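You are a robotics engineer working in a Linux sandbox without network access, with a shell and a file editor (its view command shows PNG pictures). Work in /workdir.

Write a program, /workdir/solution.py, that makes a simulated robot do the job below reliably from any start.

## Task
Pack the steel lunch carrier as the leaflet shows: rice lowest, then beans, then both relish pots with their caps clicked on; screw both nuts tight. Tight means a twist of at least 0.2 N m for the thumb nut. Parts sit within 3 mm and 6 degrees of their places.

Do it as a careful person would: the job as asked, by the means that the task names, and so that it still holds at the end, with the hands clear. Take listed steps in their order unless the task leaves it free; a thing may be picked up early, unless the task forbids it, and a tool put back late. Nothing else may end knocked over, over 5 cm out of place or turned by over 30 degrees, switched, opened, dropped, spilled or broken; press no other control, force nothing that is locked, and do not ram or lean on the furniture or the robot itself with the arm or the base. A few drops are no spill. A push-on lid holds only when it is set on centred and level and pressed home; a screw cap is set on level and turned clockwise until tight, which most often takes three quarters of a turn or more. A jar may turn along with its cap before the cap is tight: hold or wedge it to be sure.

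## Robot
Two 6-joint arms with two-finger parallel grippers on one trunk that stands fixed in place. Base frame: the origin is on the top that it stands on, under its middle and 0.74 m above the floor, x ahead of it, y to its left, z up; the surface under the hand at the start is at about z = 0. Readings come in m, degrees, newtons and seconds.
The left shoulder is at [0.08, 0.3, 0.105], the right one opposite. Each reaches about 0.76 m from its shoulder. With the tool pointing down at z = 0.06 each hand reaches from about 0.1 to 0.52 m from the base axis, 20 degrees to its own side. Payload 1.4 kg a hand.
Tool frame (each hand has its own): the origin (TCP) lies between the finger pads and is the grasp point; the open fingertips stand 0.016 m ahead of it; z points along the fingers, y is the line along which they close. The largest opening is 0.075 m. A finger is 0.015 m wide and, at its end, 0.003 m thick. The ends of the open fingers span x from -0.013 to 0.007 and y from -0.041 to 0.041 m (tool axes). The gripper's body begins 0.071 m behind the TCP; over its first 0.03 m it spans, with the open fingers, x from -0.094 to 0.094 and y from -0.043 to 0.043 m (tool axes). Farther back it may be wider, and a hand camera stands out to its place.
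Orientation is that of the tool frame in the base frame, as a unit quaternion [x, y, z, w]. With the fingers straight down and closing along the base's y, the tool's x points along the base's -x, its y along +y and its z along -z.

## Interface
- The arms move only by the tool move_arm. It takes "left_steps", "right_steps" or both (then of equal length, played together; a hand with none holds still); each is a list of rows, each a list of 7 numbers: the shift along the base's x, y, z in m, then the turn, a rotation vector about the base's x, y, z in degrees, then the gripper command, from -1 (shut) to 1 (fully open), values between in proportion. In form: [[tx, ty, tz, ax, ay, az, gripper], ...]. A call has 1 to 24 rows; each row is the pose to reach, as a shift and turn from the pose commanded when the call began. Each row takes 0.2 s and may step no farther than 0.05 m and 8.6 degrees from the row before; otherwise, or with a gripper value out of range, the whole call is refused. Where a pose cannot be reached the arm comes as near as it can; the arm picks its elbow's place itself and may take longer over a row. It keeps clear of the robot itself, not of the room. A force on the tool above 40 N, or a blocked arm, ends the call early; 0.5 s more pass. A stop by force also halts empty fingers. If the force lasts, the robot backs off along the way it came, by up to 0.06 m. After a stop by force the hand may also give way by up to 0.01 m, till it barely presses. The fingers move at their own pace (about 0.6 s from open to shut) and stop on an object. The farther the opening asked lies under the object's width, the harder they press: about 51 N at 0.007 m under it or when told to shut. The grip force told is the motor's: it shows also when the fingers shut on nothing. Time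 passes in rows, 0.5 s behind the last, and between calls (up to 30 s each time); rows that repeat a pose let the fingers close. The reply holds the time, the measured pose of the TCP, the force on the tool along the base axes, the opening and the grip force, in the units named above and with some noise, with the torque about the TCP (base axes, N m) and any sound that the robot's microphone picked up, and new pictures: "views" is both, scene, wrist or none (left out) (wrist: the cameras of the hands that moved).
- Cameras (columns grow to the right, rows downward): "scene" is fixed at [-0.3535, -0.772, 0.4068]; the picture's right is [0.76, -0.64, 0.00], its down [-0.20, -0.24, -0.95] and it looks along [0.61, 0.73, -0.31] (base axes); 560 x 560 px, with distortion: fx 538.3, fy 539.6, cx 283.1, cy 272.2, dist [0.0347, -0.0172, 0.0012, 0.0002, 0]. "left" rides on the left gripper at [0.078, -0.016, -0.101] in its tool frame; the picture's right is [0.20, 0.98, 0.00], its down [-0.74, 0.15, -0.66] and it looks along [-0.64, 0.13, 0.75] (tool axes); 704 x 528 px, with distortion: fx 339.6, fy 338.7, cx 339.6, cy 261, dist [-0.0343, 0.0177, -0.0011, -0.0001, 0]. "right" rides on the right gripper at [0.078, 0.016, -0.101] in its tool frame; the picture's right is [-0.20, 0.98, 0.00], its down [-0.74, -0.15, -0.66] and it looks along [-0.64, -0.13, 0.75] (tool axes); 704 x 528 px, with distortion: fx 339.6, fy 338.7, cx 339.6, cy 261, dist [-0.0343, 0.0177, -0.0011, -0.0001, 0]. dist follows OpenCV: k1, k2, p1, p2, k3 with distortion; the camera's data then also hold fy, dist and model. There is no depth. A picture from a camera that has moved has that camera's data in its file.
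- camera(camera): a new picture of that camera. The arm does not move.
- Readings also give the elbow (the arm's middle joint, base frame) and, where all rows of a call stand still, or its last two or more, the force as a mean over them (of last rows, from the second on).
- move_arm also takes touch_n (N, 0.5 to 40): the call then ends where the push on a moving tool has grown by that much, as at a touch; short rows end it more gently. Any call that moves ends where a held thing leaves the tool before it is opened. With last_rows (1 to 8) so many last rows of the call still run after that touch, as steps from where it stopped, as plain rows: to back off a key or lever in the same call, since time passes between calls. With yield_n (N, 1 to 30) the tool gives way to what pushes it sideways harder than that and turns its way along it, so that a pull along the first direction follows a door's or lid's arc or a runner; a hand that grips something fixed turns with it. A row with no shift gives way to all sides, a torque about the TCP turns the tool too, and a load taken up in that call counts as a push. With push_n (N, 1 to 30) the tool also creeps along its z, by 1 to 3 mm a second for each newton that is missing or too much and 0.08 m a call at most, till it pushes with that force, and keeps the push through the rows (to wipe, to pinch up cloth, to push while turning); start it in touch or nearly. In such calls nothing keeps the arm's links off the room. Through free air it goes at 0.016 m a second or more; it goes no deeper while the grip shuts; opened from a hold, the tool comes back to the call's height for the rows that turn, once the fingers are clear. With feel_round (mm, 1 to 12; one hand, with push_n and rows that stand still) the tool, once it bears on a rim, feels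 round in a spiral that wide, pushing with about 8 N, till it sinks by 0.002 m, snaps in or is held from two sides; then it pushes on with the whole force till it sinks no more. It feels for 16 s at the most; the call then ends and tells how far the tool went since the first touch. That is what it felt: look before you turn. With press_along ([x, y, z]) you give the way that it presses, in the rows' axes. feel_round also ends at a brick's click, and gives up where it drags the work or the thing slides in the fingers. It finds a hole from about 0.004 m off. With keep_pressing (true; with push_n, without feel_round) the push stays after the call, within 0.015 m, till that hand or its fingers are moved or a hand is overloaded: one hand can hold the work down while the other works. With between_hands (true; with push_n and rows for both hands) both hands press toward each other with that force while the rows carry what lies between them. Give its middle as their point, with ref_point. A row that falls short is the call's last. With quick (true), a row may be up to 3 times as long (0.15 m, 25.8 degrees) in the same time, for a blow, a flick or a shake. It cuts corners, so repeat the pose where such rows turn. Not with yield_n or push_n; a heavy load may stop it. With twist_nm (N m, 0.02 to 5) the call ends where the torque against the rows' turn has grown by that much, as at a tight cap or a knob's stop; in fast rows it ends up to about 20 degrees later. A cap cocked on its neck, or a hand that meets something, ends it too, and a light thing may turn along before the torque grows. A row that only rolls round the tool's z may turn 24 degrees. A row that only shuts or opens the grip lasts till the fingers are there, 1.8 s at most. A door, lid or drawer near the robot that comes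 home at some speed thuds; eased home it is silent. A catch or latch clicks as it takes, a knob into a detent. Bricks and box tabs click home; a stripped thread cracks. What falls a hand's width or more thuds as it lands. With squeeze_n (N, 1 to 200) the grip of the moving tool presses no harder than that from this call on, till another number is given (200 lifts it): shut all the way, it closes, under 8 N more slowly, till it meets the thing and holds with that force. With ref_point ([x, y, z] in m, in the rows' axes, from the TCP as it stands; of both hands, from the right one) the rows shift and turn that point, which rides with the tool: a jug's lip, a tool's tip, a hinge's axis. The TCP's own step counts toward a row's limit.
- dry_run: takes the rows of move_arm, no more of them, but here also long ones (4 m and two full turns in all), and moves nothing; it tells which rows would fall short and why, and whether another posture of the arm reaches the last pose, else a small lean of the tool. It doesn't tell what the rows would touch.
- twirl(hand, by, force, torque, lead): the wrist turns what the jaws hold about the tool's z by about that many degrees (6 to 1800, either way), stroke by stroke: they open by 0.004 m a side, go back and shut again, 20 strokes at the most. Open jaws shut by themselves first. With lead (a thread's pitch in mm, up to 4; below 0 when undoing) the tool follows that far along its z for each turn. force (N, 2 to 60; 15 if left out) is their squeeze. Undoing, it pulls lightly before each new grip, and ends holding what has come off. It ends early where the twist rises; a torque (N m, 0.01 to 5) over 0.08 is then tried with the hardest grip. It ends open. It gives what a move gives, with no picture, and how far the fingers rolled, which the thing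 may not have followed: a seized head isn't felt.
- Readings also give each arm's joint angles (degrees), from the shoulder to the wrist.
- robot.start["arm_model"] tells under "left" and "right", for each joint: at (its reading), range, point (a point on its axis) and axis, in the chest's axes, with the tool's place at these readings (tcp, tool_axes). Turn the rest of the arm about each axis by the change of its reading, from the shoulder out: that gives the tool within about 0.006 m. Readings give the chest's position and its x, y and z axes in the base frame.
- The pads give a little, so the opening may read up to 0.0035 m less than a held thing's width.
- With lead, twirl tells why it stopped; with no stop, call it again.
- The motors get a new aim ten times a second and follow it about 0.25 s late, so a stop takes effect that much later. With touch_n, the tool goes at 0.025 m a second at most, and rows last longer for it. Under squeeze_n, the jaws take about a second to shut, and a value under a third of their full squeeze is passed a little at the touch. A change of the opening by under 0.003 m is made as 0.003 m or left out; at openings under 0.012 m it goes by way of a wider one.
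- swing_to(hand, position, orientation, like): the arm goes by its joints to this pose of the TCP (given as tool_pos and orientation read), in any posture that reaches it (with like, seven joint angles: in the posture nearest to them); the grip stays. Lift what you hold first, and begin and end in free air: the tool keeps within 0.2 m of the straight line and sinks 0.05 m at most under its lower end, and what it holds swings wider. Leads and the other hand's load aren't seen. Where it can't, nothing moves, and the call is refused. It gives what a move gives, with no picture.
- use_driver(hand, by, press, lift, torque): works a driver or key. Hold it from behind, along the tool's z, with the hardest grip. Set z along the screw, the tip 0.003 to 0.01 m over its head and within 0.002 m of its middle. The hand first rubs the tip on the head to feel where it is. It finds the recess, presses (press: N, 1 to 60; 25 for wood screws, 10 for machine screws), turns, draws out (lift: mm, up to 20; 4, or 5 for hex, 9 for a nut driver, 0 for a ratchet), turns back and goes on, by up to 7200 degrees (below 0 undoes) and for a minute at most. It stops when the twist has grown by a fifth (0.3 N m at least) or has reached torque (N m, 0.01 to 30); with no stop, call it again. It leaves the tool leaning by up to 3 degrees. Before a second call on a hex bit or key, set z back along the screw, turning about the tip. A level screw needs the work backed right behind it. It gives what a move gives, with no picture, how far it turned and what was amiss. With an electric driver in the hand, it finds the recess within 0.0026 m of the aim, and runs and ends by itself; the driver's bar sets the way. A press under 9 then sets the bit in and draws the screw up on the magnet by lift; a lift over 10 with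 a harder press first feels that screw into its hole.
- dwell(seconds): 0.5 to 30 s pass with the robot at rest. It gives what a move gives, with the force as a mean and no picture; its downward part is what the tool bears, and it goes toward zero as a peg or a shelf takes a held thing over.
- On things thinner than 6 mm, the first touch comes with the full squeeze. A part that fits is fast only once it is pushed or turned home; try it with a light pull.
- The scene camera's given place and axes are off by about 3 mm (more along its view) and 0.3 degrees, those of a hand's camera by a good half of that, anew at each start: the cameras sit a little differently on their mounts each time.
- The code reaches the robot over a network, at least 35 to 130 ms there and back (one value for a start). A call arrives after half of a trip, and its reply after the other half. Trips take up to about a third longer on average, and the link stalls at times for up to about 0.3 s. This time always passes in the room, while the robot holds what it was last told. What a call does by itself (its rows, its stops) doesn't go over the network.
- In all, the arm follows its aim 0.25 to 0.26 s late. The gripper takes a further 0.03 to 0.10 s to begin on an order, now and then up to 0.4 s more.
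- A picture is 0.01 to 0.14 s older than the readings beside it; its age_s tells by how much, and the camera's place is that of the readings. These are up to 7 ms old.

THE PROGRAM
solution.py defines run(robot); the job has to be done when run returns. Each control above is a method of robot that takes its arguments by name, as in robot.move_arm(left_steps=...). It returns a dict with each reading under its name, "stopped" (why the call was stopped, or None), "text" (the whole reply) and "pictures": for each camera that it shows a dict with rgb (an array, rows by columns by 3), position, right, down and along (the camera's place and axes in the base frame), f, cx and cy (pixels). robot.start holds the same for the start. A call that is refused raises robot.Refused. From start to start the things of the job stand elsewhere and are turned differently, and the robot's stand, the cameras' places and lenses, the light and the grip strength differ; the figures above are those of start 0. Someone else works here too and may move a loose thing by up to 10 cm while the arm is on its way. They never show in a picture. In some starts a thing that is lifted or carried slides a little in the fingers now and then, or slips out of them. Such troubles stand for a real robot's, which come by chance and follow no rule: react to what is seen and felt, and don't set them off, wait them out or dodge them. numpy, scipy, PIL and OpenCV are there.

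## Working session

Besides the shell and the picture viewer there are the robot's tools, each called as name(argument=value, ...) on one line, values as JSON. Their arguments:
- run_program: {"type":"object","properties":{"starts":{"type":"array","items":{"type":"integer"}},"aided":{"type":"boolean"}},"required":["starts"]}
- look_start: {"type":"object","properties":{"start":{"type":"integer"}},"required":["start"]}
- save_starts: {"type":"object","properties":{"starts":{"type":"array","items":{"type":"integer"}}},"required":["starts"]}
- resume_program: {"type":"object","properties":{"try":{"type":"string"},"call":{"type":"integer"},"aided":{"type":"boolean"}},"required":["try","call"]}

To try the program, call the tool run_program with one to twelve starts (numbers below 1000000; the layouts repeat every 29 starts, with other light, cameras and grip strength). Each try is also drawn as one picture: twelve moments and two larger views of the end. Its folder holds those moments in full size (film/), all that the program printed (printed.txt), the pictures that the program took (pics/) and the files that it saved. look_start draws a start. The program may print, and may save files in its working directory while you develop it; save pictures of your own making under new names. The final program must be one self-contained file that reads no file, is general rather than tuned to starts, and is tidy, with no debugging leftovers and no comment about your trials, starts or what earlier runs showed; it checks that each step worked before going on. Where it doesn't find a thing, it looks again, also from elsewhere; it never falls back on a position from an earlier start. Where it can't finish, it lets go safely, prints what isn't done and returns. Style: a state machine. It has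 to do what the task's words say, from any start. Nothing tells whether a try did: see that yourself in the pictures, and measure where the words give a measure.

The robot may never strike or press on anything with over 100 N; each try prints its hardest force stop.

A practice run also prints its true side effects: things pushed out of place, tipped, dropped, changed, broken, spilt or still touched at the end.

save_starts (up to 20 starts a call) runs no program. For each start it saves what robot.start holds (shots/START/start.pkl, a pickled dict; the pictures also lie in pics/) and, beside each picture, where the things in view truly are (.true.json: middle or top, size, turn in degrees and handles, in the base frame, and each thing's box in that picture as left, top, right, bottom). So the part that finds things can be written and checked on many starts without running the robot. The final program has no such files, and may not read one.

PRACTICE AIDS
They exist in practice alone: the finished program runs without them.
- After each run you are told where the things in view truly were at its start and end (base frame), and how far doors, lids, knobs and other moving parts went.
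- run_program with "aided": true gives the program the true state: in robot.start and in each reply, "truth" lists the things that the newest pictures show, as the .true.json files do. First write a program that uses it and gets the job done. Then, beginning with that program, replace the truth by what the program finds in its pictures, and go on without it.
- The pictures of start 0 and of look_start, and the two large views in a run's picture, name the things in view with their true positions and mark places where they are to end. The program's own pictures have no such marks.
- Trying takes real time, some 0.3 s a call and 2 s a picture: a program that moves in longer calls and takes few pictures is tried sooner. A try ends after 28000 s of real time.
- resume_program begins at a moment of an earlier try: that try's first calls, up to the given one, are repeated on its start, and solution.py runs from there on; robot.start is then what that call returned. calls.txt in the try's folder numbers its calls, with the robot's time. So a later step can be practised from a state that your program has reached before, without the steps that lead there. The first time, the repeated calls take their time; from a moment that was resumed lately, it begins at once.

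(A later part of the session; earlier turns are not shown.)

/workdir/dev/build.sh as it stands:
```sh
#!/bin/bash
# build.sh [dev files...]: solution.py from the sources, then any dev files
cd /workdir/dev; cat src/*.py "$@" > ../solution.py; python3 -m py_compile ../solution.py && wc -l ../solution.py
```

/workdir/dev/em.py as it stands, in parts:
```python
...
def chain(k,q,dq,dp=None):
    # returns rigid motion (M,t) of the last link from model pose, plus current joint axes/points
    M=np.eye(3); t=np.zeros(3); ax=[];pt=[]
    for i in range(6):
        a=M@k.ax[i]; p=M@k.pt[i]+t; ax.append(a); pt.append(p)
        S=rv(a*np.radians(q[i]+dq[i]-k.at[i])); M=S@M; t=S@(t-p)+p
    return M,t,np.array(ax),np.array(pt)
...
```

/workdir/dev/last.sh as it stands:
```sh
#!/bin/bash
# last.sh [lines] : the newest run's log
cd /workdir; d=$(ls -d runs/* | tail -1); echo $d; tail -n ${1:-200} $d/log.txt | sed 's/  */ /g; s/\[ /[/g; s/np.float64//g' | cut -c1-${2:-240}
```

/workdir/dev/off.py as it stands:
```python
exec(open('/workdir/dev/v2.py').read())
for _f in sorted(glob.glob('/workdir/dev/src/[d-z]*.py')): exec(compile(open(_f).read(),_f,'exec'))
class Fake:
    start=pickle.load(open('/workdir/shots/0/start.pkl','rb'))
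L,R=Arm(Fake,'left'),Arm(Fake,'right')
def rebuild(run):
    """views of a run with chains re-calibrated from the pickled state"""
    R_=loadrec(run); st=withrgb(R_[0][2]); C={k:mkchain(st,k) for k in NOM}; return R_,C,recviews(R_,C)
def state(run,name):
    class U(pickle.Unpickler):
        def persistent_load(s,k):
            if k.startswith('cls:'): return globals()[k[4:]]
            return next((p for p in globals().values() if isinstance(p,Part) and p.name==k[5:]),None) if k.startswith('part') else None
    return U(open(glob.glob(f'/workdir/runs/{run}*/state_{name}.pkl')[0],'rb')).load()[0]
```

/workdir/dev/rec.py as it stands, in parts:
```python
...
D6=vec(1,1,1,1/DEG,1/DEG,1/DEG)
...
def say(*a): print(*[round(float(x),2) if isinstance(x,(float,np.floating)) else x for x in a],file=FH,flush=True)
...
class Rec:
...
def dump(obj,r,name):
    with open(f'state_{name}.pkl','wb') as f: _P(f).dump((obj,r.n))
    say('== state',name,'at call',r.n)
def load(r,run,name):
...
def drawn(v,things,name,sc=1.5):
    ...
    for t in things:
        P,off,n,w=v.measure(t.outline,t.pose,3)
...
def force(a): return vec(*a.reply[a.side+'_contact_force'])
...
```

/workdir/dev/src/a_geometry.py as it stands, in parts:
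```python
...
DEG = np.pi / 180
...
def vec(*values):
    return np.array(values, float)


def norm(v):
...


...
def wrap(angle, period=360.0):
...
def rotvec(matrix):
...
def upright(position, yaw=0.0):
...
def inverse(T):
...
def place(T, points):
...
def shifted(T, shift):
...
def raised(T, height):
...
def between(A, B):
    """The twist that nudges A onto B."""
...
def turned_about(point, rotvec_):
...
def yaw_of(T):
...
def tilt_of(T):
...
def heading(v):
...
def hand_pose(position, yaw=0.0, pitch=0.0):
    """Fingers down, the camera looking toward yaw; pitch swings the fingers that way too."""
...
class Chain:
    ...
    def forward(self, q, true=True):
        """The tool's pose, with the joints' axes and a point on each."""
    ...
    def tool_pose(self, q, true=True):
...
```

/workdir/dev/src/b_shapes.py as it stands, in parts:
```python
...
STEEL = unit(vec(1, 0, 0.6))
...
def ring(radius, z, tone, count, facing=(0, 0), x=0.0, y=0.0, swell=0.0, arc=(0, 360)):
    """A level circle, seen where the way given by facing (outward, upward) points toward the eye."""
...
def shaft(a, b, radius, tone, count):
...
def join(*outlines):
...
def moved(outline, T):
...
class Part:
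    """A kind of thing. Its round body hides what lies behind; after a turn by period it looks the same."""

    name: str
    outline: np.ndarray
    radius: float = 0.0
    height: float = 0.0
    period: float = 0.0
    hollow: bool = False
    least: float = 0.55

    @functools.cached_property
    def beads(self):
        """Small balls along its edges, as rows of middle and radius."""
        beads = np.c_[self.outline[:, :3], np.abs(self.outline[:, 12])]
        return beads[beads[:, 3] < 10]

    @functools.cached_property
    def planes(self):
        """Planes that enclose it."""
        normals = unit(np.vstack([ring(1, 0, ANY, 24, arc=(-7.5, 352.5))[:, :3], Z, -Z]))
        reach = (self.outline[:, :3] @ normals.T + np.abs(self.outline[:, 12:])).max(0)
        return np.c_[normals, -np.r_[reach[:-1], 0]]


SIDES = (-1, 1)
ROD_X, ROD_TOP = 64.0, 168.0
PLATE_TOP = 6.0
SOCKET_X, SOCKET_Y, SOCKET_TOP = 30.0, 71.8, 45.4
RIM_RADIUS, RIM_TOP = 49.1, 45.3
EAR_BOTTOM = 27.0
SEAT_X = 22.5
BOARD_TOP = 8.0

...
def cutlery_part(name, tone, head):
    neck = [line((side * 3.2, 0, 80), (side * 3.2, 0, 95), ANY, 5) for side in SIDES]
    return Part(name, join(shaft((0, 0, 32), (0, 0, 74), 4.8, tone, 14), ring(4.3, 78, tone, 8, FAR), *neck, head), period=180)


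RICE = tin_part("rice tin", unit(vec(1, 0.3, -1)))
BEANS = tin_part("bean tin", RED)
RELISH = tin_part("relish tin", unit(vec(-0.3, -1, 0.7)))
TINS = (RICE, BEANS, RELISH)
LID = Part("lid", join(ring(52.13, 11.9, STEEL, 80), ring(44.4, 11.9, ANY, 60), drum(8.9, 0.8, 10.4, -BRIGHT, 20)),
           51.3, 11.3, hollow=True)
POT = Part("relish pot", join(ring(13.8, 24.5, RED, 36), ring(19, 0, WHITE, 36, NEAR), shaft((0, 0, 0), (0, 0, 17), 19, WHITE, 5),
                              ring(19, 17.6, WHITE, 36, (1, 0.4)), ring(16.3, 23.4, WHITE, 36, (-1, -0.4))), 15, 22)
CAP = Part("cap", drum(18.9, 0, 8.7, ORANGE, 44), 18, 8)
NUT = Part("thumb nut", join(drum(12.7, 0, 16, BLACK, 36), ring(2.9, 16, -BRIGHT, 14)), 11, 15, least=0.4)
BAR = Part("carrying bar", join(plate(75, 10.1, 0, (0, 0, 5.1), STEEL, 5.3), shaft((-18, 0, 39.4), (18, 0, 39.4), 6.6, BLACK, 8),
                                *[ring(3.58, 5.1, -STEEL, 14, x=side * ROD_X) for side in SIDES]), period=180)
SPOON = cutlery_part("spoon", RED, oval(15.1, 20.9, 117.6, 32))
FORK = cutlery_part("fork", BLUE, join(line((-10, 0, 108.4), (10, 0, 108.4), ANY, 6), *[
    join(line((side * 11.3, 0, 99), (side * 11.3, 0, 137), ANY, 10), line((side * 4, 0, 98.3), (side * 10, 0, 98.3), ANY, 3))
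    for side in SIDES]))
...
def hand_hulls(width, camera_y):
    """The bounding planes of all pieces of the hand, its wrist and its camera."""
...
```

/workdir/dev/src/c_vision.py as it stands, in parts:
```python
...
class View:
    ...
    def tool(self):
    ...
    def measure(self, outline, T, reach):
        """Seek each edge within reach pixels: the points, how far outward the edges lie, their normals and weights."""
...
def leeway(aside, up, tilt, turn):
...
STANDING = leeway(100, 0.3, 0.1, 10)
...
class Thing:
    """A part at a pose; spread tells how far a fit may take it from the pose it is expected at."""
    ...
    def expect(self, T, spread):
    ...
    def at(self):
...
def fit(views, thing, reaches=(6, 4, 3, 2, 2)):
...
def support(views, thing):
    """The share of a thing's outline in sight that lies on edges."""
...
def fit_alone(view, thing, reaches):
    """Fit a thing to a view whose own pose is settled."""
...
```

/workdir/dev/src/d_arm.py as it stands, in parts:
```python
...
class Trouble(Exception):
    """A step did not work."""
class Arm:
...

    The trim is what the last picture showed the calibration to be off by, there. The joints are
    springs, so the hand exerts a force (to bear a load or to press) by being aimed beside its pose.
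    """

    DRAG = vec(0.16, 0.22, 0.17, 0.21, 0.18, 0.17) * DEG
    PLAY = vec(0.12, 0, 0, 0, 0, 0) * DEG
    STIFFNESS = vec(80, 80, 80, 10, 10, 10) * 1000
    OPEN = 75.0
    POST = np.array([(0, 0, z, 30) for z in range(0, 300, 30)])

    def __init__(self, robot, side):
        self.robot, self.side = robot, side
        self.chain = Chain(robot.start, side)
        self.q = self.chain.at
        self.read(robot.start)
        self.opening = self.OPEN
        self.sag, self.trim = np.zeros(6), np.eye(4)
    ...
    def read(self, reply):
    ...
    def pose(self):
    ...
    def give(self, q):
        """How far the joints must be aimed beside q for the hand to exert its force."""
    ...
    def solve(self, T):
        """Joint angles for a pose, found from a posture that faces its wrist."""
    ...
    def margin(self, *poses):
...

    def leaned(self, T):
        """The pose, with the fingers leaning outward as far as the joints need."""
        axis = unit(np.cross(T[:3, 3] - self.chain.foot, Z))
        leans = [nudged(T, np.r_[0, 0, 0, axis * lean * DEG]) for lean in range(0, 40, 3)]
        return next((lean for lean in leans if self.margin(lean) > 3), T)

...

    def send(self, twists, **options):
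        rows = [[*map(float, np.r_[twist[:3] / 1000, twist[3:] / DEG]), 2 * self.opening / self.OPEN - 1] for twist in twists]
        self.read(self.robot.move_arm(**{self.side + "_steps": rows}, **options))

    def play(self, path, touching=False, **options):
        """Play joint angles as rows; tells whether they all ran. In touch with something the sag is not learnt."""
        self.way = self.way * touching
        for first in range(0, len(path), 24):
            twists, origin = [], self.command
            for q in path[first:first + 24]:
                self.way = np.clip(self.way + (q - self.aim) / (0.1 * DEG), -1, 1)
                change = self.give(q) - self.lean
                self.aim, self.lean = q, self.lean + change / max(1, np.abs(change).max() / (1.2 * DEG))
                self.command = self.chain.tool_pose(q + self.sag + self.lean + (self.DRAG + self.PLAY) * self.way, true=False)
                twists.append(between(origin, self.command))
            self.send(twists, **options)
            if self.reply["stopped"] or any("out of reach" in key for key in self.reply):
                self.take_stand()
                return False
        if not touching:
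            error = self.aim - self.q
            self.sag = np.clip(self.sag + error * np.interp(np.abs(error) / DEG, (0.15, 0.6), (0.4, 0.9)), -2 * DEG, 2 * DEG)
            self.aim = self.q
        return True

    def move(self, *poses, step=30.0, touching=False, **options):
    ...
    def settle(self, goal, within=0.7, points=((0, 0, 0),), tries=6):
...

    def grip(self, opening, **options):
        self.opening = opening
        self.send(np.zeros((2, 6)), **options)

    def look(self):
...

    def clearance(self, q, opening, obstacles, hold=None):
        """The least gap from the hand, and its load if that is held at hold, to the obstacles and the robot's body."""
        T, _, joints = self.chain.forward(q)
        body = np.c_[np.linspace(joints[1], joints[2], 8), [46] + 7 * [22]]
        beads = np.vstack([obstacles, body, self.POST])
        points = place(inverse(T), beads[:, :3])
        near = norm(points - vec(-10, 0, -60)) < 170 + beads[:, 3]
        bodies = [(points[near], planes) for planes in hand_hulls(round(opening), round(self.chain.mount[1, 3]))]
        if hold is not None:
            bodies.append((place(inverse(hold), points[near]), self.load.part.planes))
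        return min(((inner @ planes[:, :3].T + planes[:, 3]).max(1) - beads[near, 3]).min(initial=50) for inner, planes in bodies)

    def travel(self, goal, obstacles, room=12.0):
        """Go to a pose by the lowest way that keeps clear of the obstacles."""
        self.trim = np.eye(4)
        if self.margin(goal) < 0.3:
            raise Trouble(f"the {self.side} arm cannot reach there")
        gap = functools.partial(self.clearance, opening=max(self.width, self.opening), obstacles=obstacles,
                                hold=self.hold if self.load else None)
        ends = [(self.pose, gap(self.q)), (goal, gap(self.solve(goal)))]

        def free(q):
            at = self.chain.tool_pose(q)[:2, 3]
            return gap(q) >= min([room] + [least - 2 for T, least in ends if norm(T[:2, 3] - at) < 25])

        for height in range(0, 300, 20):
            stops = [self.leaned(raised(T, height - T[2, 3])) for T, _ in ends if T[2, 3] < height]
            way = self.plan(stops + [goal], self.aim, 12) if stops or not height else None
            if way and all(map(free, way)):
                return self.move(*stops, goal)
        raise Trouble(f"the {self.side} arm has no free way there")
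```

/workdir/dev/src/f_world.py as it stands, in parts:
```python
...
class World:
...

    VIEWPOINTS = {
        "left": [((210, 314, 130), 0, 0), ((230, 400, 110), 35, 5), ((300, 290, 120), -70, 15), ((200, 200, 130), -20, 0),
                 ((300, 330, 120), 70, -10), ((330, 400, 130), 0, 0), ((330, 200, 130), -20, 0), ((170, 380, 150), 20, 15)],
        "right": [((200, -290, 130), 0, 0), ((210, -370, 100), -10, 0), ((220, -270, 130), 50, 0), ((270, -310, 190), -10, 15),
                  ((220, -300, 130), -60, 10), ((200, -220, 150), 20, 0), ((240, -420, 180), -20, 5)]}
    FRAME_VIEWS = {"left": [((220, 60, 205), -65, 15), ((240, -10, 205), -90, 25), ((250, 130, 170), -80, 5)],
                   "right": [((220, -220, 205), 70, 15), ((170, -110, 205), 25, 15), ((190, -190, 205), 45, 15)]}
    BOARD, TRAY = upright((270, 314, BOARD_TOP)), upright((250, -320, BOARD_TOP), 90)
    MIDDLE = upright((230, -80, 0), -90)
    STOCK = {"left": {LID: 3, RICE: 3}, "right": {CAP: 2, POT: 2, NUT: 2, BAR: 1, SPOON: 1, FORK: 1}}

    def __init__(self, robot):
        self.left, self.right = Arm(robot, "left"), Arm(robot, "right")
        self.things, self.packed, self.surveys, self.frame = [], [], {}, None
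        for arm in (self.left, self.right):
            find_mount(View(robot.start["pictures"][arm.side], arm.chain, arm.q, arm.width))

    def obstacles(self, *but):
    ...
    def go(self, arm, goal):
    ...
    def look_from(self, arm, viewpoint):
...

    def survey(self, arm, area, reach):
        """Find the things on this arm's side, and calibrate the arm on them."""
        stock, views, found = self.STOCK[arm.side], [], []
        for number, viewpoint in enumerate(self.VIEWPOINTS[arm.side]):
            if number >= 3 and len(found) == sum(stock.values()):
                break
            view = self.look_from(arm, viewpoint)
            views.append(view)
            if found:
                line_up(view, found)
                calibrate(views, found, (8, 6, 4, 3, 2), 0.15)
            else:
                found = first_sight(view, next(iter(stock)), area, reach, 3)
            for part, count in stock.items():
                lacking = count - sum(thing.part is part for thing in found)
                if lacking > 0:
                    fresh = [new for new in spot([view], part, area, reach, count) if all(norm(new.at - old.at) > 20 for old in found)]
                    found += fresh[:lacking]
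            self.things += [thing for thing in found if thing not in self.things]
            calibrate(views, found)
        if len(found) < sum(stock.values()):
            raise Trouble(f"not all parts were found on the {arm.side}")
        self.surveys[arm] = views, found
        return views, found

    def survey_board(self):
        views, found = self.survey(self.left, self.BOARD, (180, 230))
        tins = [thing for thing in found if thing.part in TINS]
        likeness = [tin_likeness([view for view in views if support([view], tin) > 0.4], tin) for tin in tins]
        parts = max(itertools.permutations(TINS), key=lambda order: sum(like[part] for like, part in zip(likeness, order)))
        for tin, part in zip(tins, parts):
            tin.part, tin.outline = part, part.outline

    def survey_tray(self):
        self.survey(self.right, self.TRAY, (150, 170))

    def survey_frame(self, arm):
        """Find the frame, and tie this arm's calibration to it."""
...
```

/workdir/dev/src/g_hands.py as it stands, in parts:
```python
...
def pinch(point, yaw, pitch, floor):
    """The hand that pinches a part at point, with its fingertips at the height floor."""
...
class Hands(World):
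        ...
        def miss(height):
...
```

```bash
cd /workdir/dev; python3 - <<'E'
s=open('src/d_arm.py').read()
a=s.index("    def clearance("); b=s.index("    def travel(")
s=s[:a]+'''    def room(self, q):
        """The gap that the robot reckons between the hand and its own body."""
        T, _, joints = self.chain.forward(q)
        balls = np.array([(-36, 0, -128, 38), (77, 1.5 * self.chain.mount[1, 3], -99, 10)] + [
            (x, side * y, z, radius) for side in SIDES for x, y, z, radius in ((-10, 52, -59, 9), (-44, 36, -75, 21), (-3, 30, -11, 1))])
        body = np.vstack([np.c_[np.linspace(joints[1], joints[2], 12), [58] + 11 * [43]], np.r_[joints[0], 50], self.POST])
        return (norm(place(T, balls[:, :3])[:, None] - body[:, :3]) - balls[:, 3:] - body[:, 3]).min()

    def allows(self, *poses):
        """Whether the robot itself would take the hand to these poses."""
        joints = [self.solve(T) for T in poses]
        if min(map(self.room, joints)) > 12:
            return True
        rows = self.rows(between(self.command, self.chain.tool_pose(q, true=False)) for q in joints)
        return "fall short" not in self.robot.dry_run(**rows)["text"]

    def clearance(self, T, opening, obstacles, hold=None):
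        """The least gap between the obstacles and the hand at pose T, with its load if that is held at hold."""
        points = place(inverse(T), obstacles[:, :3])
        near = norm(points - vec(-10, 0, -50)) < 200
        bodies = [(points[near], planes) for planes in hand_hulls(round(opening), round(self.chain.mount[1, 3]))]
        if hold is not None:
            bodies.append((place(inverse(hold), points[near]), self.load.part.planes))
        return min(((inner @ planes[:, :3].T + planes[:, 3]).max(1) - obstacles[near, 3]).min(initial=50) for inner, planes in bodies)

'''+s[b:]
a=s.index("        gap = functools.partial"); b=s.index("        for height in range(0, 300, 20)")
s=s[:a]+'''
        def gaps(q):
            T = self.chain.tool_pose(q)
            return T, vec(self.clearance(T, max(self.width, self.opening), obstacles, self.hold if self.load else None), self.room(q))

        def free(T, gap):
            return (gap >= np.min([(room, 6)] + [least - 2 for end, least in ends if norm((T - end)[:2, 3]) < 25], 0)).all()

        ends = [gaps(self.q), gaps(self.solve(goal))]
'''+s[b:]
s=s.replace("all(map(free, way))","all(free(*gaps(q)) for q in way)")
s=s.replace("(0, 0, z, 30) for z in range(0, 300, 30)","(0, 0, z, 26) for z in range(0, 300, 20)")
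s=s.replace('''    def send(self, twists, **options):
        rows = [[*map(float, np.r_[twist[:3] / 1000, twist[3:] / DEG]), 2 * self.opening / self.OPEN - 1] for twist in twists]
        self.read(self.robot.move_arm(**{self.side + "_steps": rows}, **options))
''','''    def rows(self, twists):
        return {self.side + "_steps": [[*map(float, np.r_[twist[:3] / 1000, twist[3:] / DEG]), 2 * self.opening / self.OPEN - 1]
                                       for twist in twists]}

    def send(self, twists, **options):
        self.read(self.robot.move_arm(**self.rows(twists), **options))
''')
open('src/d_arm.py','w').write(s)
s=open('src/b_shapes.py').read()
print(s[s.index('BAR = '):s.index('SPOON =')])
E
cat > /tmp/e4.py <<'E'
exec(open('/workdir/dev/off.py').read())
W=state('016','c'); L,R=W.left,W.right; F=W.frame
for x,yaw in ((172,-105),(172,-77),(262,-105),(262,-77)):
    F.pose=upright((x,-78,0),yaw); W.things=[F]
    for p,z,xx in ((RELISH,102,0),(LID,137,0),(BAR,150,0)): W.things.append(Thing(p,F.pose@pose((xx,0,z))))
    o=W.obstacles(F); posts=np.array([[*place(F.pose,(s*24,0,z)),4] for s in (-1,1) for z in range(158,190,4)]); o=np.vstack([o,posts])
    for arm in (R,L):
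     for s in (-1,1):
      out=[]
      for pitch in (0,8,16,24,32):
        hand=pinch(Z*11,0,pitch,3.5); ok=[]
        for a in range(-180,180,5):
            good=True
            for z in (155,167):
                T=upright(place(F.pose,(s*64,0,z)),a)@hand; q=arm.solve(T)
                good=good and arm.chain.margin(q)>3 and arm.room(q)>8 and min(arm.clearance(T,w,o) for w in (24,32))>2.2
            ok.append(good)
        runs=[list(g) for k,g in itertools.groupby(range(72),lambda i:ok[i]) if k]; b=max(runs,key=len,default=None)
        out.append('%d:'%pitch+('%d..%d(%d)'%(b[0]*5-180,b[-1]*5-180,len(b)*5-5) if b else '-'))
      print(x,yaw,arm.side,s,*out)
E
python3 /tmp/e4.py
```

```text
BAR = Part("carrying bar", join(plate(75, 10.1, 0, (0, 0, 5.1), STEEL, 5.3), shaft((-18, 0, 39.4), (18, 0, 39.4), 6.6, BLACK, 8),
                                *[ring(3.58, 5.1, -STEEL, 14, x=side * ROD_X) for side in SIDES]), period=180)

172 -105 right -1 0:- 8:0..130(130) 16:-10..140(150) 24:-10..140(150) 32:35..115(80)
172 -105 right 1 0:- 8:45..105(60) 16:0..120(120) 24:0..120(120) 32:0..120(120)
172 -105 left -1 0:- 8:- 16:-125..-10(115) 24:-135..0(135) 32:-135..5(140)
172 -105 left 1 0:- 8:- 16:- 24:-115..-40(75) 32:-130..-65(65)
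172 -77 right -1 0:- 8:5..140(135) 16:-5..145(150) 24:15..145(130) 32:60..145(85)
172 -77 right 1 0:- 8:-5..55(60) 16:-15..120(135) 24:-15..120(135) 32:-10..115(125)
172 -77 left -1 0:- 8:- 16:-135..-10(125) 24:-140..-25(115) 32:-140..-30(110)
172 -77 left 1 0:- 8:- 16:- 24:-110..-40(70) 32:-120..-35(85)
262 -105 right -1 0:- 8:20..85(65) 16:-15..120(135) 24:-20..125(145) 32:35..115(80)
262 -105 right 1 0:- 8:-30..30(60) 16:-35..115(150) 24:-35..115(150) 32:-30..110(140)
262 -105 left -1 0:- 8:- 16:-100..-10(90) 24:-115..5(120) 32:-120..10(130)
262 -105 left 1 0:- 8:- 16:- 24:-80..-50(30) 32:-115..-65(50)
262 -77 right -1 0:- 8:5..110(105) 16:-15..125(140) 24:-15..130(145) 32:60..130(70)
262 -77 right 1 0:- 8:-35..55(90) 16:-40..110(150) 24:-40..110(150) 32:-20..110(130)
262 -77 left -1 0:- 8:- 16:-110..-10(100) 24:-120..5(125) 32:-125..10(135)
262 -77 left 1 0:- 8:- 16:- 24:- 32:-105..-35(70)
```

```bash
cd /workdir/dev; cp -r src /tmp/src_old; cat > src/g_grips.py <<'E'


# ---------------------------------------------------------------- choosing a grip

def pinch(point, yaw, pitch, floor):
    """The hand that pinches a part at point, with its fingertips at the height floor."""
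    return hand_pose(point, yaw, pitch) @ pose((0, 0, (point[2] - floor - 16.5) / np.cos(pitch * DEG)))


@dataclass
class Grip:
    """Where and how a part is held: the opening before, the widths while held, and how far it may slide."""

    spots: list
    floor: float
    pitches: tuple
    opening: float
    widths: tuple
    slide: float
    weight: float
    squeeze: float = 200.0
    lift: float = 30.0

    def hands(self, pitches=()):
        return [pinch(point, yaw, pitch, self.floor) for pitch in pitches or self.pitches for point, yaw in self.spots]


def wall_grip(weight):
    spots = [(place(upright((0, 0, 41), side * turn), -side * Y * RIM_RADIUS), side * turn)
             for turn in (12, -12, 24) for side in (1, -1)]
    return Grip(spots, 36, (28, 34, 40), 18, (0.6, 6), 4, weight)


GRIPS = {RICE: wall_grip(2.5), BEANS: wall_grip(2.5), RELISH: wall_grip(1.2),
         LID: Grip([(Z * 6.5, 0)], 2.2, (12, 20, 28, 35), 30, (13, 20), 3, 0.5),
         POT: Grip([(Z * 12, 0)], 8, (0, 5, 35, 30, 40), 45, (33, 40), 3, 0.3, squeeze=25),
         CAP: Grip([(Z * 5.5, 0)], 2, (8, 3, 32, 26), 45, (33, 40), 2.5, 0.05, squeeze=20),
         BAR: Grip([(Z * 39.4, 0)], 27, (28, 20, 35), 28, (9, 16), 5, 0.9),
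         NUT: Grip([(Z * 11, 0)], 4, (20, 16, 24, 12), 33, (21, 28), 4, 0.1, squeeze=30),
         SPOON: Grip([(Z * 120, 0)], 110, (15, 8, 22), 18, (0.6, 12), 8, 0.2, lift=45),
         FORK: Grip([(Z * 120, 0)], 110, (15, 22, 30, 8), 18, (0.6, 12), 8, 0.2, lift=45)}
UPRIGHT_PITCHES = (0, -12, -22)


def ease(arm, grip, T, obstacles, heights):
    """How far a hand pose, raised to these heights, keeps from the joints' limits, the robot's body and the obstacles."""
    least = 9.0
    for height in heights:
        q = arm.solve(raised(T, height))
        least = min(least, arm.chain.margin(q))
        if least < -6:
            return -np.inf
        gaps = [arm.clearance(raised(T, height), opening, obstacles) for opening in (grip.opening, np.mean(grip.widths))]
        least = min(least, arm.room(q) + 6, 1.5 * min(gaps))
    return least - abs(q[5]) / 4


def turns(arm, part, T, hand, obstacles, heights=(0, 30)):
    """The turns that leave a part at pose T the same, each with its ease for this hand pose, the easiest first."""
    poses = [T @ upright((0, 0, 0), turn) for turn in np.arange(0, 360, part.period or 8)]
    rated = [(ease(arm, GRIPS[part], turned @ hand, obstacles, heights), turned) for turned in poses]
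    return sorted(rated, key=lambda option: -option[0])


def suited_hands(arm, part, T, obstacles, heights):
    """The hand poses that suit a part's goal nearly as well as any does, the best first."""
    rated = [(min(turns(arm, part, T, hand, obstacles, heights)[0][0], 5.5), hand) for hand in GRIPS[part].hands()]
    rated.sort(key=lambda option: -option[0])
    say('  suited', [(round(e, 1), round(180 - tilt_of(h))) for e, h in rated[:5]])  #D
    return [hand for rating, hand in rated if rating > max(rated[0][0] - 1.5, -2)]


def first_grasp(arm, things, hands, obstacles):
    """A thing, turned as it is to be taken, and the first of these hand poses with which the arm gets at it."""
    options = []
    for hand, thing in itertools.product(hands, things):
        options += [(rating, thing, T, hand) for rating, T in turns(arm, thing.part, thing.pose, hand, obstacles(thing))[:3]]
        if max(option[0] for option in options) > 5.5:
            break
    for rating, thing, T, hand in sorted(options, key=lambda option: -option[0])[:8]:
        if rating > 0 and arm.allows(raised(T @ hand, 30), T @ hand):
            say('  grasp', thing.part.name, rating, T[:3, 3], 'pitch', 180 - tilt_of(hand), 'yaw', wrap(heading((T @ hand)[:3, 1]) - 90))  #D
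            thing.pose = T
            return thing, hand
    return None


def widest_arc(arm, nut, hand, obstacles):
    """The longest run of turns, clockwise, through which this hand pose can hold a nut on its way down the thread."""
    poses = [upright(nut[:3, 3], yaw) for yaw in range(180, -180, -5)]
    free = [ease(arm, GRIPS[NUT], T @ hand, obstacles, (0, 14)) > 2.5 for T in poses]
    runs = [[T for T, _ in run] for usable, run in itertools.groupby(zip(poses, free), lambda pair: pair[1]) if usable]
    if not runs:
        raise Trouble("the hand has no room to turn the nut")
    return max(runs, key=len)[:25]
E
cat > src/h_hands.py <<'E'


# ---------------------------------------------------------------- handling things by sight

class Lost(Trouble):
    """The thing of the job is not where it was thought to be."""


class Hands(World):
    """Takes, carries and sets things, each time after a close look that trims the arm."""

    CLOSE = leeway(1.5, 1.5, 0.5, 0.3)
    NEARING = (12, 9, 6, 4, 3, 2, 2)

    def close_look(self, arm):
        view = self.look(arm)
        view.spread = self.CLOSE
        if arm.load:
            self.see_load(arm, view)
        return view

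    @staticmethod
    def trim(arm, view):
        arm.trim = view.tool @ inverse(arm.chain.tool_pose(view.q))
        if arm.load:
            arm.load.pose = view.tool @ arm.hold

    def see_load(self, arm, view):
        """Fit how the load sits in the fingers; that it has slid is believed only where it fits clearly better so."""
        self.check_hold(arm)
        load, held, fits = arm.load, view.tool @ arm.hold, []
        load.outline = join(load.part.outline, *load.part.foot)
        for spread, bonus in ((leeway(0.7, 0.7, 0.7, 1.5), 0.06), (leeway(5, 5, 6, 4), 0)):
            load.expect(held, spread)
            fits.append((fit_alone(view, load, self.NEARING) + bonus, load.pose))
        if max(quality for quality, _ in fits) < load.part.least:
            for drop, tip in itertools.product((0, 5, 10), (-8, 0, 8)):
                load.expect(turned_about(view.tool[:3, 3], view.tool[:3, 1] * tip * DEG) @ raised(held, -drop), leeway(4, 4, 5, 4))
                fits.append((fit_alone(view, load, self.NEARING[1:]) - 0.05, load.pose))
        quality, load.pose = max(fits, key=lambda option: option[0])
        arm.hold = inverse(view.tool) @ load.pose
        say('   load', [round(float(q), 2) for q, _ in fits[:2]], len(fits), between(held, load.pose) * D6, arm.width)  #D

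    @staticmethod
    def check_hold(arm):
        low, high = GRIPS[arm.load.part].widths
        if not low <= arm.width <= high:
            raise Lost(f"the {arm.load.part.name} is not in the fingers")

    def see_loose(self, arm, thing):
        """Look at a standing thing from close by."""
        view = self.close_look(arm)
        thing.outline = thing.part.outline
        thing.expect(thing.pose, leeway(3, 0.1, 0.05, 2) if tilt_of(thing.pose) < 1 else leeway(3, 2, 2, 2))
        quality = fit([view], thing, self.NEARING)
        say('   loose', quality, between(thing.expected, thing.pose) * D6, view.slack * D6); drawn(view, [thing], f'p{arm.robot.n}')  #D
        if quality < 0.9 * thing.part.least or norm(view.slack[:3]) > 6:
            thing.pose = thing.expected
            raise Lost(f"the {thing.part.name} is not where it was")
        self.trim(arm, view)

    def see_carrier(self, arm, base=None):
        """Look at the frame with all that is packed in it, then at the one thing that is to bear the load."""
        view = self.close_look(arm)
        frame = self.frame.pose
        outline = join(*[moved(thing.outline, inverse(frame) @ thing.pose) for thing in self.packed if thing.part is not LID])
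        carrier = Thing(Part("carrier", outline), frame, leeway(2, 0.05, 0.03, 0.7))
        quality = fit([view], carrier, self.NEARING)
        say('   carrier', quality, between(frame, carrier.pose)[[0, 1, 5]] * D6[[0, 1, 5]], view.slack * D6, chance(view, carrier))  #D
        for thing in self.packed:
            thing.pose = carrier.pose @ inverse(frame) @ thing.pose
        if base not in (None, self.frame):
            base.expect(base.pose, leeway(0.5, 0.3, 0.1, 0.2))
            quality = fit_alone(view, base, (4, 3, 2, 2))
            say('   base', quality, between(base.expected, base.pose) * D6)  #D
        self.trim(arm, view)
        drawn(view, self.packed + [arm.load] * bool(arm.load), f'p{arm.robot.n}')  #D
        return view

    def take(self, arm, thing, hand):
        grip = GRIPS[thing.part]
        arm.opening = grip.opening
        self.go(arm, raised(thing.pose @ hand, 30))
        self.see_loose(arm, thing)
        goal = thing.pose @ hand
        arm.move(raised(goal, 12), goal, step=12)
        arm.settle(goal, 0.9)
        if norm(arm.miss(goal)) > 3:
            raise Trouble(f"the fingers do not get round the {thing.part.name}")
        arm.grip(0, squeeze_n=grip.squeeze)
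        say('  shut', arm.width, arm.reply[arm.side + '_finger_force'], between(goal, arm.pose) * D6)  #D
        arm.load, arm.hold = thing, pose(place(inverse(arm.pose), goal[:3, 3]) * vec(1, 0, 1)) @ inverse(hand)
        self.check_hold(arm)
        arm.force, arm.force_point = Z * grip.weight, place(arm.hold, Z * 15)
        arm.move(raised(goal, grip.lift), step=10)
        self.close_look(arm)

    @staticmethod
    def slid(arm, hand):
        """Whether the load no longer sits well in the fingers that took it with this hand pose."""
        slip = arm.hold @ hand
        return norm(slip[:3, 3]) > GRIPS[arm.load.part].slide or norm(rotvec(slip[:3, :3])) > 8 * DEG

    @staticmethod
    def let_go(arm):
        """Ease off, open, and rise clear of what was held."""
        thing = arm.load
        arm.relax()
        thing.pose, thing.outline = arm.pose @ arm.hold, thing.part.outline
        arm.grip(GRIPS[thing.part].opening)
        arm.load = None
        arm.move(arm.leaned(raised(arm.pose, 25), 1), step=10)

    def stand(self, arm, spot):
        """Stand the load at a free spot."""
        thing, grip = arm.load, GRIPS[arm.load.part]
        spot = turns(arm, thing.part, spot, inverse(arm.hold), self.obstacles(thing))[0][1]
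        goal = spot @ inverse(arm.hold)
        self.go(arm, raised(goal, grip.lift))
        arm.move(raised(goal, 4), step=12)
        arm.move(raised(goal, -3), step=3, touching=True)
        self.let_go(arm)
        thing.pose = spot

    def free_spot(self, arm, thing, hands):
        """A free spot among the surveyed things, where the arm gets at a thing with all these hand poses."""
        area = self.AREAS[arm.side]
        corners = np.array([other.expected[:2, 3] for other in self.surveys[arm][1]], np.float32)
        hull, obstacles = cv2.convexHull(corners), self.obstacles(thing)
        spots = [shifted(area, (x, y, 0)) for x in range(-150, 151, 10) for y in range(-150, 151, 10)]
        spots = [T for T in spots if cv2.pointPolygonTest(hull, tuple(T[:2, 3]), False) > 0]
        planes = thing.part.planes[:-2]
        gaps = [(place(inverse(T), obstacles[:, :3]) @ planes[:, :3].T + planes[:, 3]).max(1).min() for T in spots]
        roomy = [T for T, gap in zip(spots, gaps) if gap > min(14, max(gaps) - 1) and gap > 5]
        options = []
        for T in sorted(roomy, key=lambda T: abs(norm(T[:3, 3] - arm.chain.foot) - 220))[:30]:
            options.append((min(turns(arm, thing.part, T, hand, obstacles)[0][0] for hand in hands), T))
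            if options[-1][0] > 7:
                break
        rating, spot = max(options, key=lambda option: option[0], default=(0, None))
        say('  spot', len(roomy), len(options), rating, spot is not None and spot[:3, 3])  #D
        if rating <= 0:
            raise Trouble(f"there is no free spot for the {thing.part.name}")
        return spot

    def find(self, arm, thing):
        """Look for a thing that was moved or dropped: from here, from above its last place, then from all round."""
        others = [other for other in self.things if other is not thing]
        above = [((*thing.at[:2] + shift, 170), heading(thing.at - arm.chain.foot), 0) for shift in (vec(20, 0), vec(0, 60), vec(0, -60))]
        for number, viewpoint in enumerate([None] + above + self.VIEWPOINTS[arm.side]):
            try:
                view = self.look_from(arm, viewpoint) if viewpoint else self.look(arm)
            except Trouble:
                continue
            view.blockers = others
            for level in (BOARD_TOP, 0)[:1 + bool(number)]:
                around = upright((*thing.at[:2], level), yaw_of(thing.pose))
                for seen in spot([view], thing.part, around, 120 if number < 4 else 200, 4, 32 if number < 2 else 88):
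                    if all(norm(seen.at - other.at) > 20 + 40 * (thing.part in TINS) for other in others):
                        say('  found', thing.part.name, number, level, seen.at, yaw_of(seen.pose), support([view], seen)); drawn(view, [seen], f'p{arm.robot.n}')  #D
                        thing.expect(seen.pose, STANDING)
                        return
        raise Lost(f"the {thing.part.name} was not found")
E
git -C /workdir status >/dev/null 2>&1; rm src/g_hands.py
cat > src/i_packer.py <<'E'


# ---------------------------------------------------------------- the job

@dataclass(eq=False)
class Step:
    """One part to pack, at a spot on what an earlier step packed (or on the frame).

    It begins to fit in at the height entry above its spot, with the points given by tips,
    and is brought there at the height over.
    """

    name: str
    side: str
    part: Part
    spot: tuple
    entry: float
    over: float
    on: "Step" = None
    tips: tuple = ((0, 0, 0),)
    thing: Thing = None
    done: bool = False


def leaflet():
    """The steps in the leaflet's order."""
    def tin(part, level):
        z = PLATE_TOP + level * TIER
        return Step(part.name, "left", part, (0, 0, z), ROD_TOP - EAR_BOTTOM - z, ROD_TOP + 15 - z,
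                    tips=[(side * ROD_X, 0, EAR_BOTTOM) for side in SIDES])

    def lid(step):
        return Step(f"lid of the {step.name}", "left", LID, (0, 0, LID_SEAT), 9, max(ROD_TOP + 15 - step.spot[2] - LID_SEAT, 30), step)

    rice, beans, relish = (tin(part, level) for level, part in enumerate(TINS))
    places = dict(zip(("left", "right"), SIDES))
    pots = [Step(f"{name} relish pot", "right", POT, (side * SEAT_X, 0, SEAT_TOP), 3, 55, relish) for name, side in places.items()]
    caps = [Step(f"cap of the {pot.name}", "right", CAP, (0, 0, CAP_SEAT), 7, 38, pot) for pot in pots]
    bar = Step(BAR.name, "right", BAR, (0, 0, BAR_SEAT), ROD_TOP - BAR_SEAT, 33, tips=[(side * ROD_X, 0, 0) for side in SIDES])
    nuts = [Step(f"{name} thumb nut", "right", NUT, (side * ROD_X, 0, ROD_TOP), 2, 15) for name, side in places.items()]
    cutlery = [Step(part.name, "right", part, (side * SOCKET_X, SOCKET_Y, PLATE_TOP), SOCKET_TOP - PLATE_TOP, 55)
               for part, side in zip((SPOON, FORK), SIDES)]
    return [rice, lid(rice), beans, lid(beans), relish, *pots, *caps, lid(relish), bar, *nuts, *cutlery]


class Packer(Hands):
    """The state machine: each state does its part, checks it, and returns the next state."""

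    RESTS = {"left": ((250, 290, 170), -10, 10), "right": ((240, -330, 195), -10, 15)}
    MOST_TROUBLES = 6

    def __init__(self, robot):
        super().__init__(robot)
        self.steps, self.step, self.arm = leaflet(), None, self.right
        self.hand = self.origin = self.aside = self.spot = None
        self.troubles = 0

    def run(self, state):
        while state:
            say('>', state.__name__, self.arm.robot.n)  #D
            try:
                state = state()
            except Trouble as trouble:
                state = self.recover(trouble)

    @property
    def base(self):
        return self.step.on.thing if self.step.on else self.frame

    def goal(self, height=0.0):
        """The hand's pose with the load this high above its spot."""
        return raised(self.base.pose @ self.spot, height) @ inverse(self.arm.hold)

    def misses(self, height):
        return self.arm.miss(self.goal(height), place(self.arm.hold, self.step.tips))

    def near_goal(self):
        """The obstacles round the step's goal."""
        return self.obstacles(self.step.thing, self.base if self.step.part is CAP else None)

    def rest(self, arm):
        self.go(arm, arm.leaned(hand_pose(*self.RESTS[arm.side])))

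    # ---- states

    def survey_all(self):
        self.survey_board()
        self.survey_frame(self.left)
        self.rest(self.left)
        self.go(self.right, self.right.leaned(hand_pose((380, -290, 190), 0, 15)))
        self.survey_tray()
        self.survey_frame(self.right)
        return self.next_step

    def next_step(self):
        checkpoint(self)  #D
        self.step, self.troubles = next((step for step in self.steps if not step.done), None), 0
        if self.step is None:
            return self.finish
        say('=====', self.step.name)  #D
        return self.change_arms

    def change_arms(self):
        arm = getattr(self, self.step.side)
        if arm is not self.arm:
            self.rest(self.arm)
        self.arm = arm
        return self.choose

    def choose(self):
        """Choose the thing and the grip; a thing that cannot be gripped well where it stands is moved first."""
        step, arm = self.step, self.arm
        things = [step.thing] if step.thing else [t for t in self.things if t.part is step.part and t not in self.packed]
        goal = self.base.pose @ pose(step.spot)
        hands = suited_hands(arm, step.part, goal, self.obstacles(*things, step.on and step.part is CAP and self.base),
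                             (0, min(step.entry + 15, step.over)))
        grasp, self.aside = first_grasp(arm, things, hands, self.obstacles), None
        if grasp is None and hands:
            grasp = first_grasp(arm, things, GRIPS[step.part].hands(UPRIGHT_PITCHES), self.obstacles)
            self.aside = grasp and self.free_spot(arm, grasp[0], (grasp[1], hands[0]))
        if grasp is None:
            raise Trouble(f"the {step.name} cannot be gripped")
        step.thing, self.hand = grasp
        return self.pick

    def pick(self):
        self.take(self.arm, self.step.thing, self.hand)
        self.origin = self.step.thing.expected
        if self.aside is not None:
            return self.put_aside
        return self.carry

    def put_aside(self):
        self.stand(self.arm, self.aside)
        return self.choose

    def carry(self):
        step, arm = self.step, self.arm
        goal, hand = self.base.pose @ pose(step.spot), inverse(arm.hold)
        if step.part is NUT:
            turned = widest_arc(arm, raised(goal, NUT_SEAT - ROD_TOP), hand, self.obstacles(step.thing, self.frame))[0]
            turned = upright(goal[:3, 3], yaw_of(turned))
        else:
            turned = turns(arm, step.part, goal, hand, self.near_goal(), (0, min(step.entry + 15, step.over)))[0][1]
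        self.spot = inverse(self.base.pose) @ turned
        self.go(arm, arm.leaned(self.goal(step.over)))
        self.see_carrier(arm, self.base)
        return self.insert

    def insert(self):
        """Line the load up just above where it fits in, and lower it; the arm's lag tells where it stands on something."""
        step, arm = self.step, self.arm
        if step.over > step.entry + 20 or self.troubles:
            arm.move(self.goal(step.entry + 12), step=15)
            self.see_carrier(arm, self.base)
        arm.move(self.goal(step.entry + 4), step=12)
        arm.settle(self.goal(step.entry + 4), 0.6, place(arm.hold, step.tips), 4)
        say('  set', self.misses(step.entry + 4).ravel())  #D
        height = step.entry
        for stride, pace in ((12, 3), (20, 6), (np.inf, 12)):
            height = max(height - stride, 0)
            if pace > 6 and height < 6 < step.entry:
                arm.move(self.goal(6), step=pace, touching=True)
            arm.move(self.goal(height or -4), step=pace if height else 3, touching=True)
            say('  down', height, self.misses(height).ravel(), force(arm))  #D
            if self.misses(height)[:, 2].max() > (6 if height else 3.5):
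                raise Trouble(f"the {step.name} does not go in")
            if not height:
                break
        return {CAP: self.press_cap, NUT: self.screw_nut}.get(step.part, self.release)

    def press_cap(self):
        arm = self.arm
        for push in (8, 16, 24, 32):
            arm.press(-Z * push, place(arm.hold, Z * 8))
            say('  press', push, self.misses(0).ravel(), force(arm), arm.reply['text'][-150:] if 'click' in arm.reply['text'] else '')  #D
            if "click" in arm.reply["text"]:
                break
        return self.release

    def screw_nut(self):
        return None

    def release(self):
        self.let_go(self.arm)
        return self.inspect

    def inspect(self):
        step, thing = self.step, self.step.thing
        view = self.see_carrier(self.arm, self.base)
        goal = self.base.pose @ self.spot
        thing.expect(goal, leeway(2, 2, 2, 0.3))
        quality = fit_alone(view, thing, self.NEARING[1:])
        say('  PLACED', step.name, quality, between(goal, thing.pose) * D6, truth(self, thing)); drawn(view, self.packed + [thing], f'p{self.arm.robot.n}')  #D
        offset = between(goal, thing.pose)[:3] * vec(1, 1, 0)
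        thing.pose = self.base.pose @ pose(step.spot) if step.part in TINS else shifted(goal, offset)
        self.packed.append(thing)
        step.done = True
        return self.next_step

    def recover(self, trouble):
        say('TROUBLE', trouble, self.arm.robot.n)  #D
        self.troubles += 1
        if self.troubles > 2:
            return None
        if isinstance(trouble, Lost) and not self.arm.load:
            self.find(self.arm, self.step.thing)
            return self.choose
        return self.insert if "go in" in str(trouble) else None

    def finish(self):
        self.rest(self.arm)
        return None
E
python3 - <<'E'
s=open('src/b_shapes.py').read()
s=s.replace("SEAT_X = 22.5\n","SEAT_X, SEAT_TOP = 22.5, 3.0\nTIER, LID_SEAT, CAP_SEAT, BAR_SEAT, NUT_SEAT = 48.0, 35.0, 17.6, 150.0, 155.0\n")
s=s.replace("    least: float = 0.55\n","    least: float = 0.55\n    foot: tuple = ()\n")
s=s.replace('''*neck, head), period=180)''','''*neck, head), period=180,
                foot=(shaft((0, 0, 5), (0, 0, 32), 4.8, tone, 9), ring(1.5, 3.3, tone, 14, (1, 0), swell=3.3)))''')
s=s.replace('''after a turn by period it looks the same."""''','''after a turn by period it looks the same.

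    The foot holds outlines that show only while it is lifted.
    """''')
s=s.replace("*[ring(3.58, 5.1, -STEEL, 14, x=side * ROD_X) for side in SIDES]), period=180)","*[ring(3.58, 5.1, -STEEL, 14, x=side * ROD_X) for side in SIDES]), period=180,\n           unseen=[(side * 24, 0, z, 4) for side in SIDES for z in range(8, 40, 4)])")
s=s.replace("    foot: tuple = ()\n","    foot: tuple = ()\n    unseen: tuple = ()\n")
s=s.replace("        beads = np.c_[self.outline[:, :3], np.abs(self.outline[:, 12])]\n","        beads = np.vstack([np.c_[self.outline[:, :3], np.abs(self.outline[:, 12])], *self.unseen])\n")
s=s.replace("only while it is lifted.","only while it is lifted; unseen holds beads that have no outline.")
open('src/b_shapes.py','w').write(s)
s=open('src/d_arm.py').read()
s=s.replace("def leaned(self, T):","def leaned(self, T, margin=3.0):").replace("range(0, 40, 3)]\n        return next((lean for lean in leans if self.margin(lean) > 3), T)","range(0, 40, 2)]\n        return next((lean for lean in leans if self.margin(lean) > margin), T)")
s=s.replace('''    def grip(self''','''    def press(self, force, point):
        """Stay where the hand is, and exert this force at a point of the tool."""
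        self.force, self.force_point = force, point
        rows = int(np.abs(self.give(self.q) - self.lean).max() / self.RAMP) + 3
        return self.play([self.q] * rows, touching=True)

    def relax(self):
        self.press(np.zeros(3), self.force_point)

    def grip(self''')
s=s.replace("np.abs(change).max() / (1.2 * DEG))","np.abs(change).max() / self.RAMP)").replace("    OPEN = 75.0\n","    RAMP = 1.2 * DEG\n    OPEN = 75.0\n")
open('src/d_arm.py','w').write(s)
s=open('src/f_world.py').read()
s=s.replace("    BOARD, TRAY = upright((270, 314, BOARD_TOP)), upright((250, -320, BOARD_TOP), 90)\n",'    AREAS = {"left": upright((270, 314, BOARD_TOP)), "right": upright((250, -320, BOARD_TOP), 90)}\n')
s=s.replace("def survey(self, arm, area, reach):","def survey(self, arm, reach):").replace("stock, views, found = self.STOCK[arm.side], [], []","stock, area, views, found = self.STOCK[arm.side], self.AREAS[arm.side], [], []")
s=s.replace("self.BOARD, (180","(180").replace("self.TRAY, (150","(150")
s=s.replace("        self.surveys[arm] = views, found\n","        self.surveys[arm] = views, found\n        self.floors[arm] = cv2.convexHull(np.array([thing.at[:2] for thing in found], np.float32))\n")
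s=s.replace("self.things, self.packed, self.surveys, self.frame = [], [], {}, None","self.things, self.packed, self.surveys, self.floors, self.frame = [], [], {}, {}, None")
open('src/f_world.py','w').write(s)
s=open('src/h_hands.py').read()
s=s.replace('''        area = self.AREAS[arm.side]
        corners = np.array([other.expected[:2, 3] for other in self.surveys[arm][1]], np.float32)
        hull, obstacles = cv2.convexHull(corners), self.obstacles(thing)
''','''        area, hull, obstacles = self.AREAS[arm.side], self.floors[arm], self.obstacles(thing)
''')
open('src/h_hands.py','w').write(s)
E
cat >> rec.py <<'E'
def checkpoint(W): dump(W,W.arm.robot,'s%d'%sum(s.done for s in W.steps))
def chance(view,thing):
    def sup(T):
        _,o,_,w=view.measure(thing.outline,T,3); return (w*(abs(o)<1)).sum()/max(len(o),1),len(o)
    a,n=sup(thing.pose); return 'n=%d on=%.2f off=%.2f'%(n,a,np.mean([sup(shifted(thing.pose,d))[0] for d in ((6,0,0),(-6,0,0),(0,6,0),(0,-6,0))]))
KEYS={'lid':'lid','relish pot':'relish pot','cap':'cap','thumb nut':'nut','carrying bar':'bar','spoon':'spoon','fork':'fork'}
def truth(W,thing):
    tr=W.arm.robot.truth; fr=[t for t in tr if 'frame' in t['name']]
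    if fr: W.__dict__['_fr']=upright(vec(*fr[0]['centre'][:2],0)*1000,fr[0]['yaw'])@pose((0,-14.1,0))
    if '_fr' not in W.__dict__: return ''
    rel=place(inverse(W.frame.pose),thing.at); k=KEYS.get(thing.part.name,thing.part.name)
    c=[(place(inverse(W._fr),vec(*t['centre'][:2],t['foot_top_z'][0])*1000),t) for t in tr if t['name'].endswith(k) or k in t['name'] and k!='relish pot']
    if not c: return ''
    p,t=min(c,key=lambda x:norm(x[0]-rel)); return 'TRUE',p.round(1),round(wrap(t['yaw']-yaw_of(W._fr),thing.part.period or 360)),t['tilt']
def revive(r,run,name):
    W=load(r,run,name)
    for t in W.things: t.outline=t.part.outline
    new=leaflet()
    for a,b in zip(new,W.steps): a.thing,a.done=b.thing,b.done
    W.steps=new; return W
E
cat > x10.py <<'E'
def run(robot):
    r=Rec(robot); W=load(r,'024','c2'); W.__class__=Packer
    for t in W.things: t.outline=t.part.outline
    W.steps=leaflet(); W.arm=W.left; W.troubles=0; W.floors={a:cv2.convexHull(np.array([t.expected[:2,3] for t in W.things if t not in W.packed and t.at[1]*sg>0],np.float32)) for a,sg in ((W.left,1),(W.right,-1))}
    for s,t in zip(W.steps,W.packed[1:]): s.thing=t; s.done=True; say(s.name,t.part.name,t.at)
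    W.run(W.next_step)
E
sed -i 's/class U(pickle.Unpickler):\n        def persistent_load/XX/' rec.py; ./build.sh rec.py x10.py; grep -n "def drum" -A4 src/b_shapes.py | head -3
```

```text
1545 ../solution.py
53:def drum(radius, bottom, top, tone, count, x=0.0, y=0.0):
54-    """The silhouette of an upright cylinder, seen from above."""
55-    return join(ring(radius, bottom, tone, count, NEAR, x, y), ring(radius, top, tone, count, FAR, x, y),
```

resume_program(try="024_start3", call=145, aided=true)

```text
start 3: the program ran to its end; ended at 226 s after 9 calls; force stops 0; side effects: lunch relish is still touched; picture: runs/026_start3/film.png
truly, at the start (base frame, m): lunch carrier frame middle [0.196, -0.071, 0.084], turned -105.0 degrees; rice tin middle [0.205, 0.314, 0.031], turned 0.0 degrees; dished tin lid middle [0.363, 0.444, 0.015], turned 180.0 degrees; bean tin middle [0.205, 0.184, 0.031], turned 0.0 degrees; dished tin lid middle [0.363, 0.314, 0.015], turned 180.0 degrees; relish tin middle [0.205, 0.444, 0.031], turned 0.0 degrees; dished tin lid middle [0.363, 0.184, 0.015], turned 180.0 degrees; relish pot middle [0.163, -0.226, 0.02], turned 179.0 degrees; relish pot middle [0.162, -0.294, 0.02], turned 179.0 degrees; carrying bar middle [0.292, -0.273, 0.032], turned -91.0 degrees; red lunch spoon middle [0.321, -0.363, 0.078], turned -91.0 degrees; blue lunch fork middle [0.321, -0.413, 0.077], turned -91.0 degrees; relish pot cap middle [0.231, -0.227, 0.013], turned 179.0 degrees; thumb nut middle [0.161, -0.401, 0.016], turned 179.0 degrees; relish pot cap middle [0.23, -0.295, 0.013], turned 179.0 degrees; thumb nut middle [0.229, -0.402, 0.016], turned 179.0 degrees
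truly, at the end (base frame, m): lunch carrier frame middle [0.196, -0.071, 0.084], turned -105.0 degrees; rice tin middle [0.182, -0.067, 0.029], turned -104.0 degrees; dished tin lid middle [0.363, 0.444, 0.015], turned 180.0 degrees; bean tin middle [0.182, -0.068, 0.077], turned -105.0 degrees; dished tin lid middle [0.183, -0.068, 0.096], turned 125.0 degrees; relish tin middle [0.206, 0.443, 0.06], turned -1.0 degrees; dished tin lid middle [0.181, -0.068, 0.048], turned 170.0 degrees; relish pot middle [0.163, -0.226, 0.02], turned 179.0 degrees; relish pot middle [0.162, -0.294, 0.02], turned 179.0 degrees; carrying bar middle [0.292, -0.273, 0.032], turned -91.0 degrees; red lunch spoon middle [0.321, -0.363, 0.078], turned -91.0 degrees; blue lunch fork middle [0.321, -0.413, 0.077], turned -91.0 degrees; relish pot cap middle [0.231, -0.227, 0.013], turned 179.0 degrees; relish pot cap middle [0.23, -0.295, 0.013], turned 179.0 degrees; thumb nut middle [0.229, -0.402, 0.016], turned 179.0 degrees; large green board middle [0.275, 0.314, 0.004], turned -90.0 degrees
```

```bash
cd /workdir; sed -i 's/s\/np.float64\/\/g/s\/np.float64\/\/g; s\/array\/\/g; s\/-0\\. \/0 \/g/' dev/last.sh; dev/last.sh 200 190 | grep -v '^>'; ls $(ls -d runs/* | tail -1) | tr '\n' ' '
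```

```text
runs/026_start3
rice tin lid [172.04 -65.2 41.03]
lid of the rice tin rice tin [172.04 -65.2 6.03]
bean tin bean tin [171.75 -64.98 54.09]
lid of the bean tin lid [172.02 -65.48 90.28]
== state s4 at call 145
===== relish tin
 suited [(5.5, 28), (5.5, 28), (5.5, 28), (5.5, 28), (5.5, 34)]
 grasp relish tin 8.74 [196.07 445.7 8.15] pitch 28.0 yaw -12.18
 loose 0.68 [1.35 0.31 0. 0 0.01 -0.45] [-0.34 -0.08 -0.52 0.32 -0.72 0.01]
 shut 1.1 50.8 [0.51 -0.01 0.6 0.25 0.19 0.16]
 load [0.77, 0.77] 2 [-0.28 -1.14 -0.1 -0.34 0.12 -0.5 ] 1.1
TROUBLE the left arm has no free way there 154
calls.txt film film.png log.txt p148.jpg pics printed.txt rec.pkl solution.py state_s4.pkl 
```

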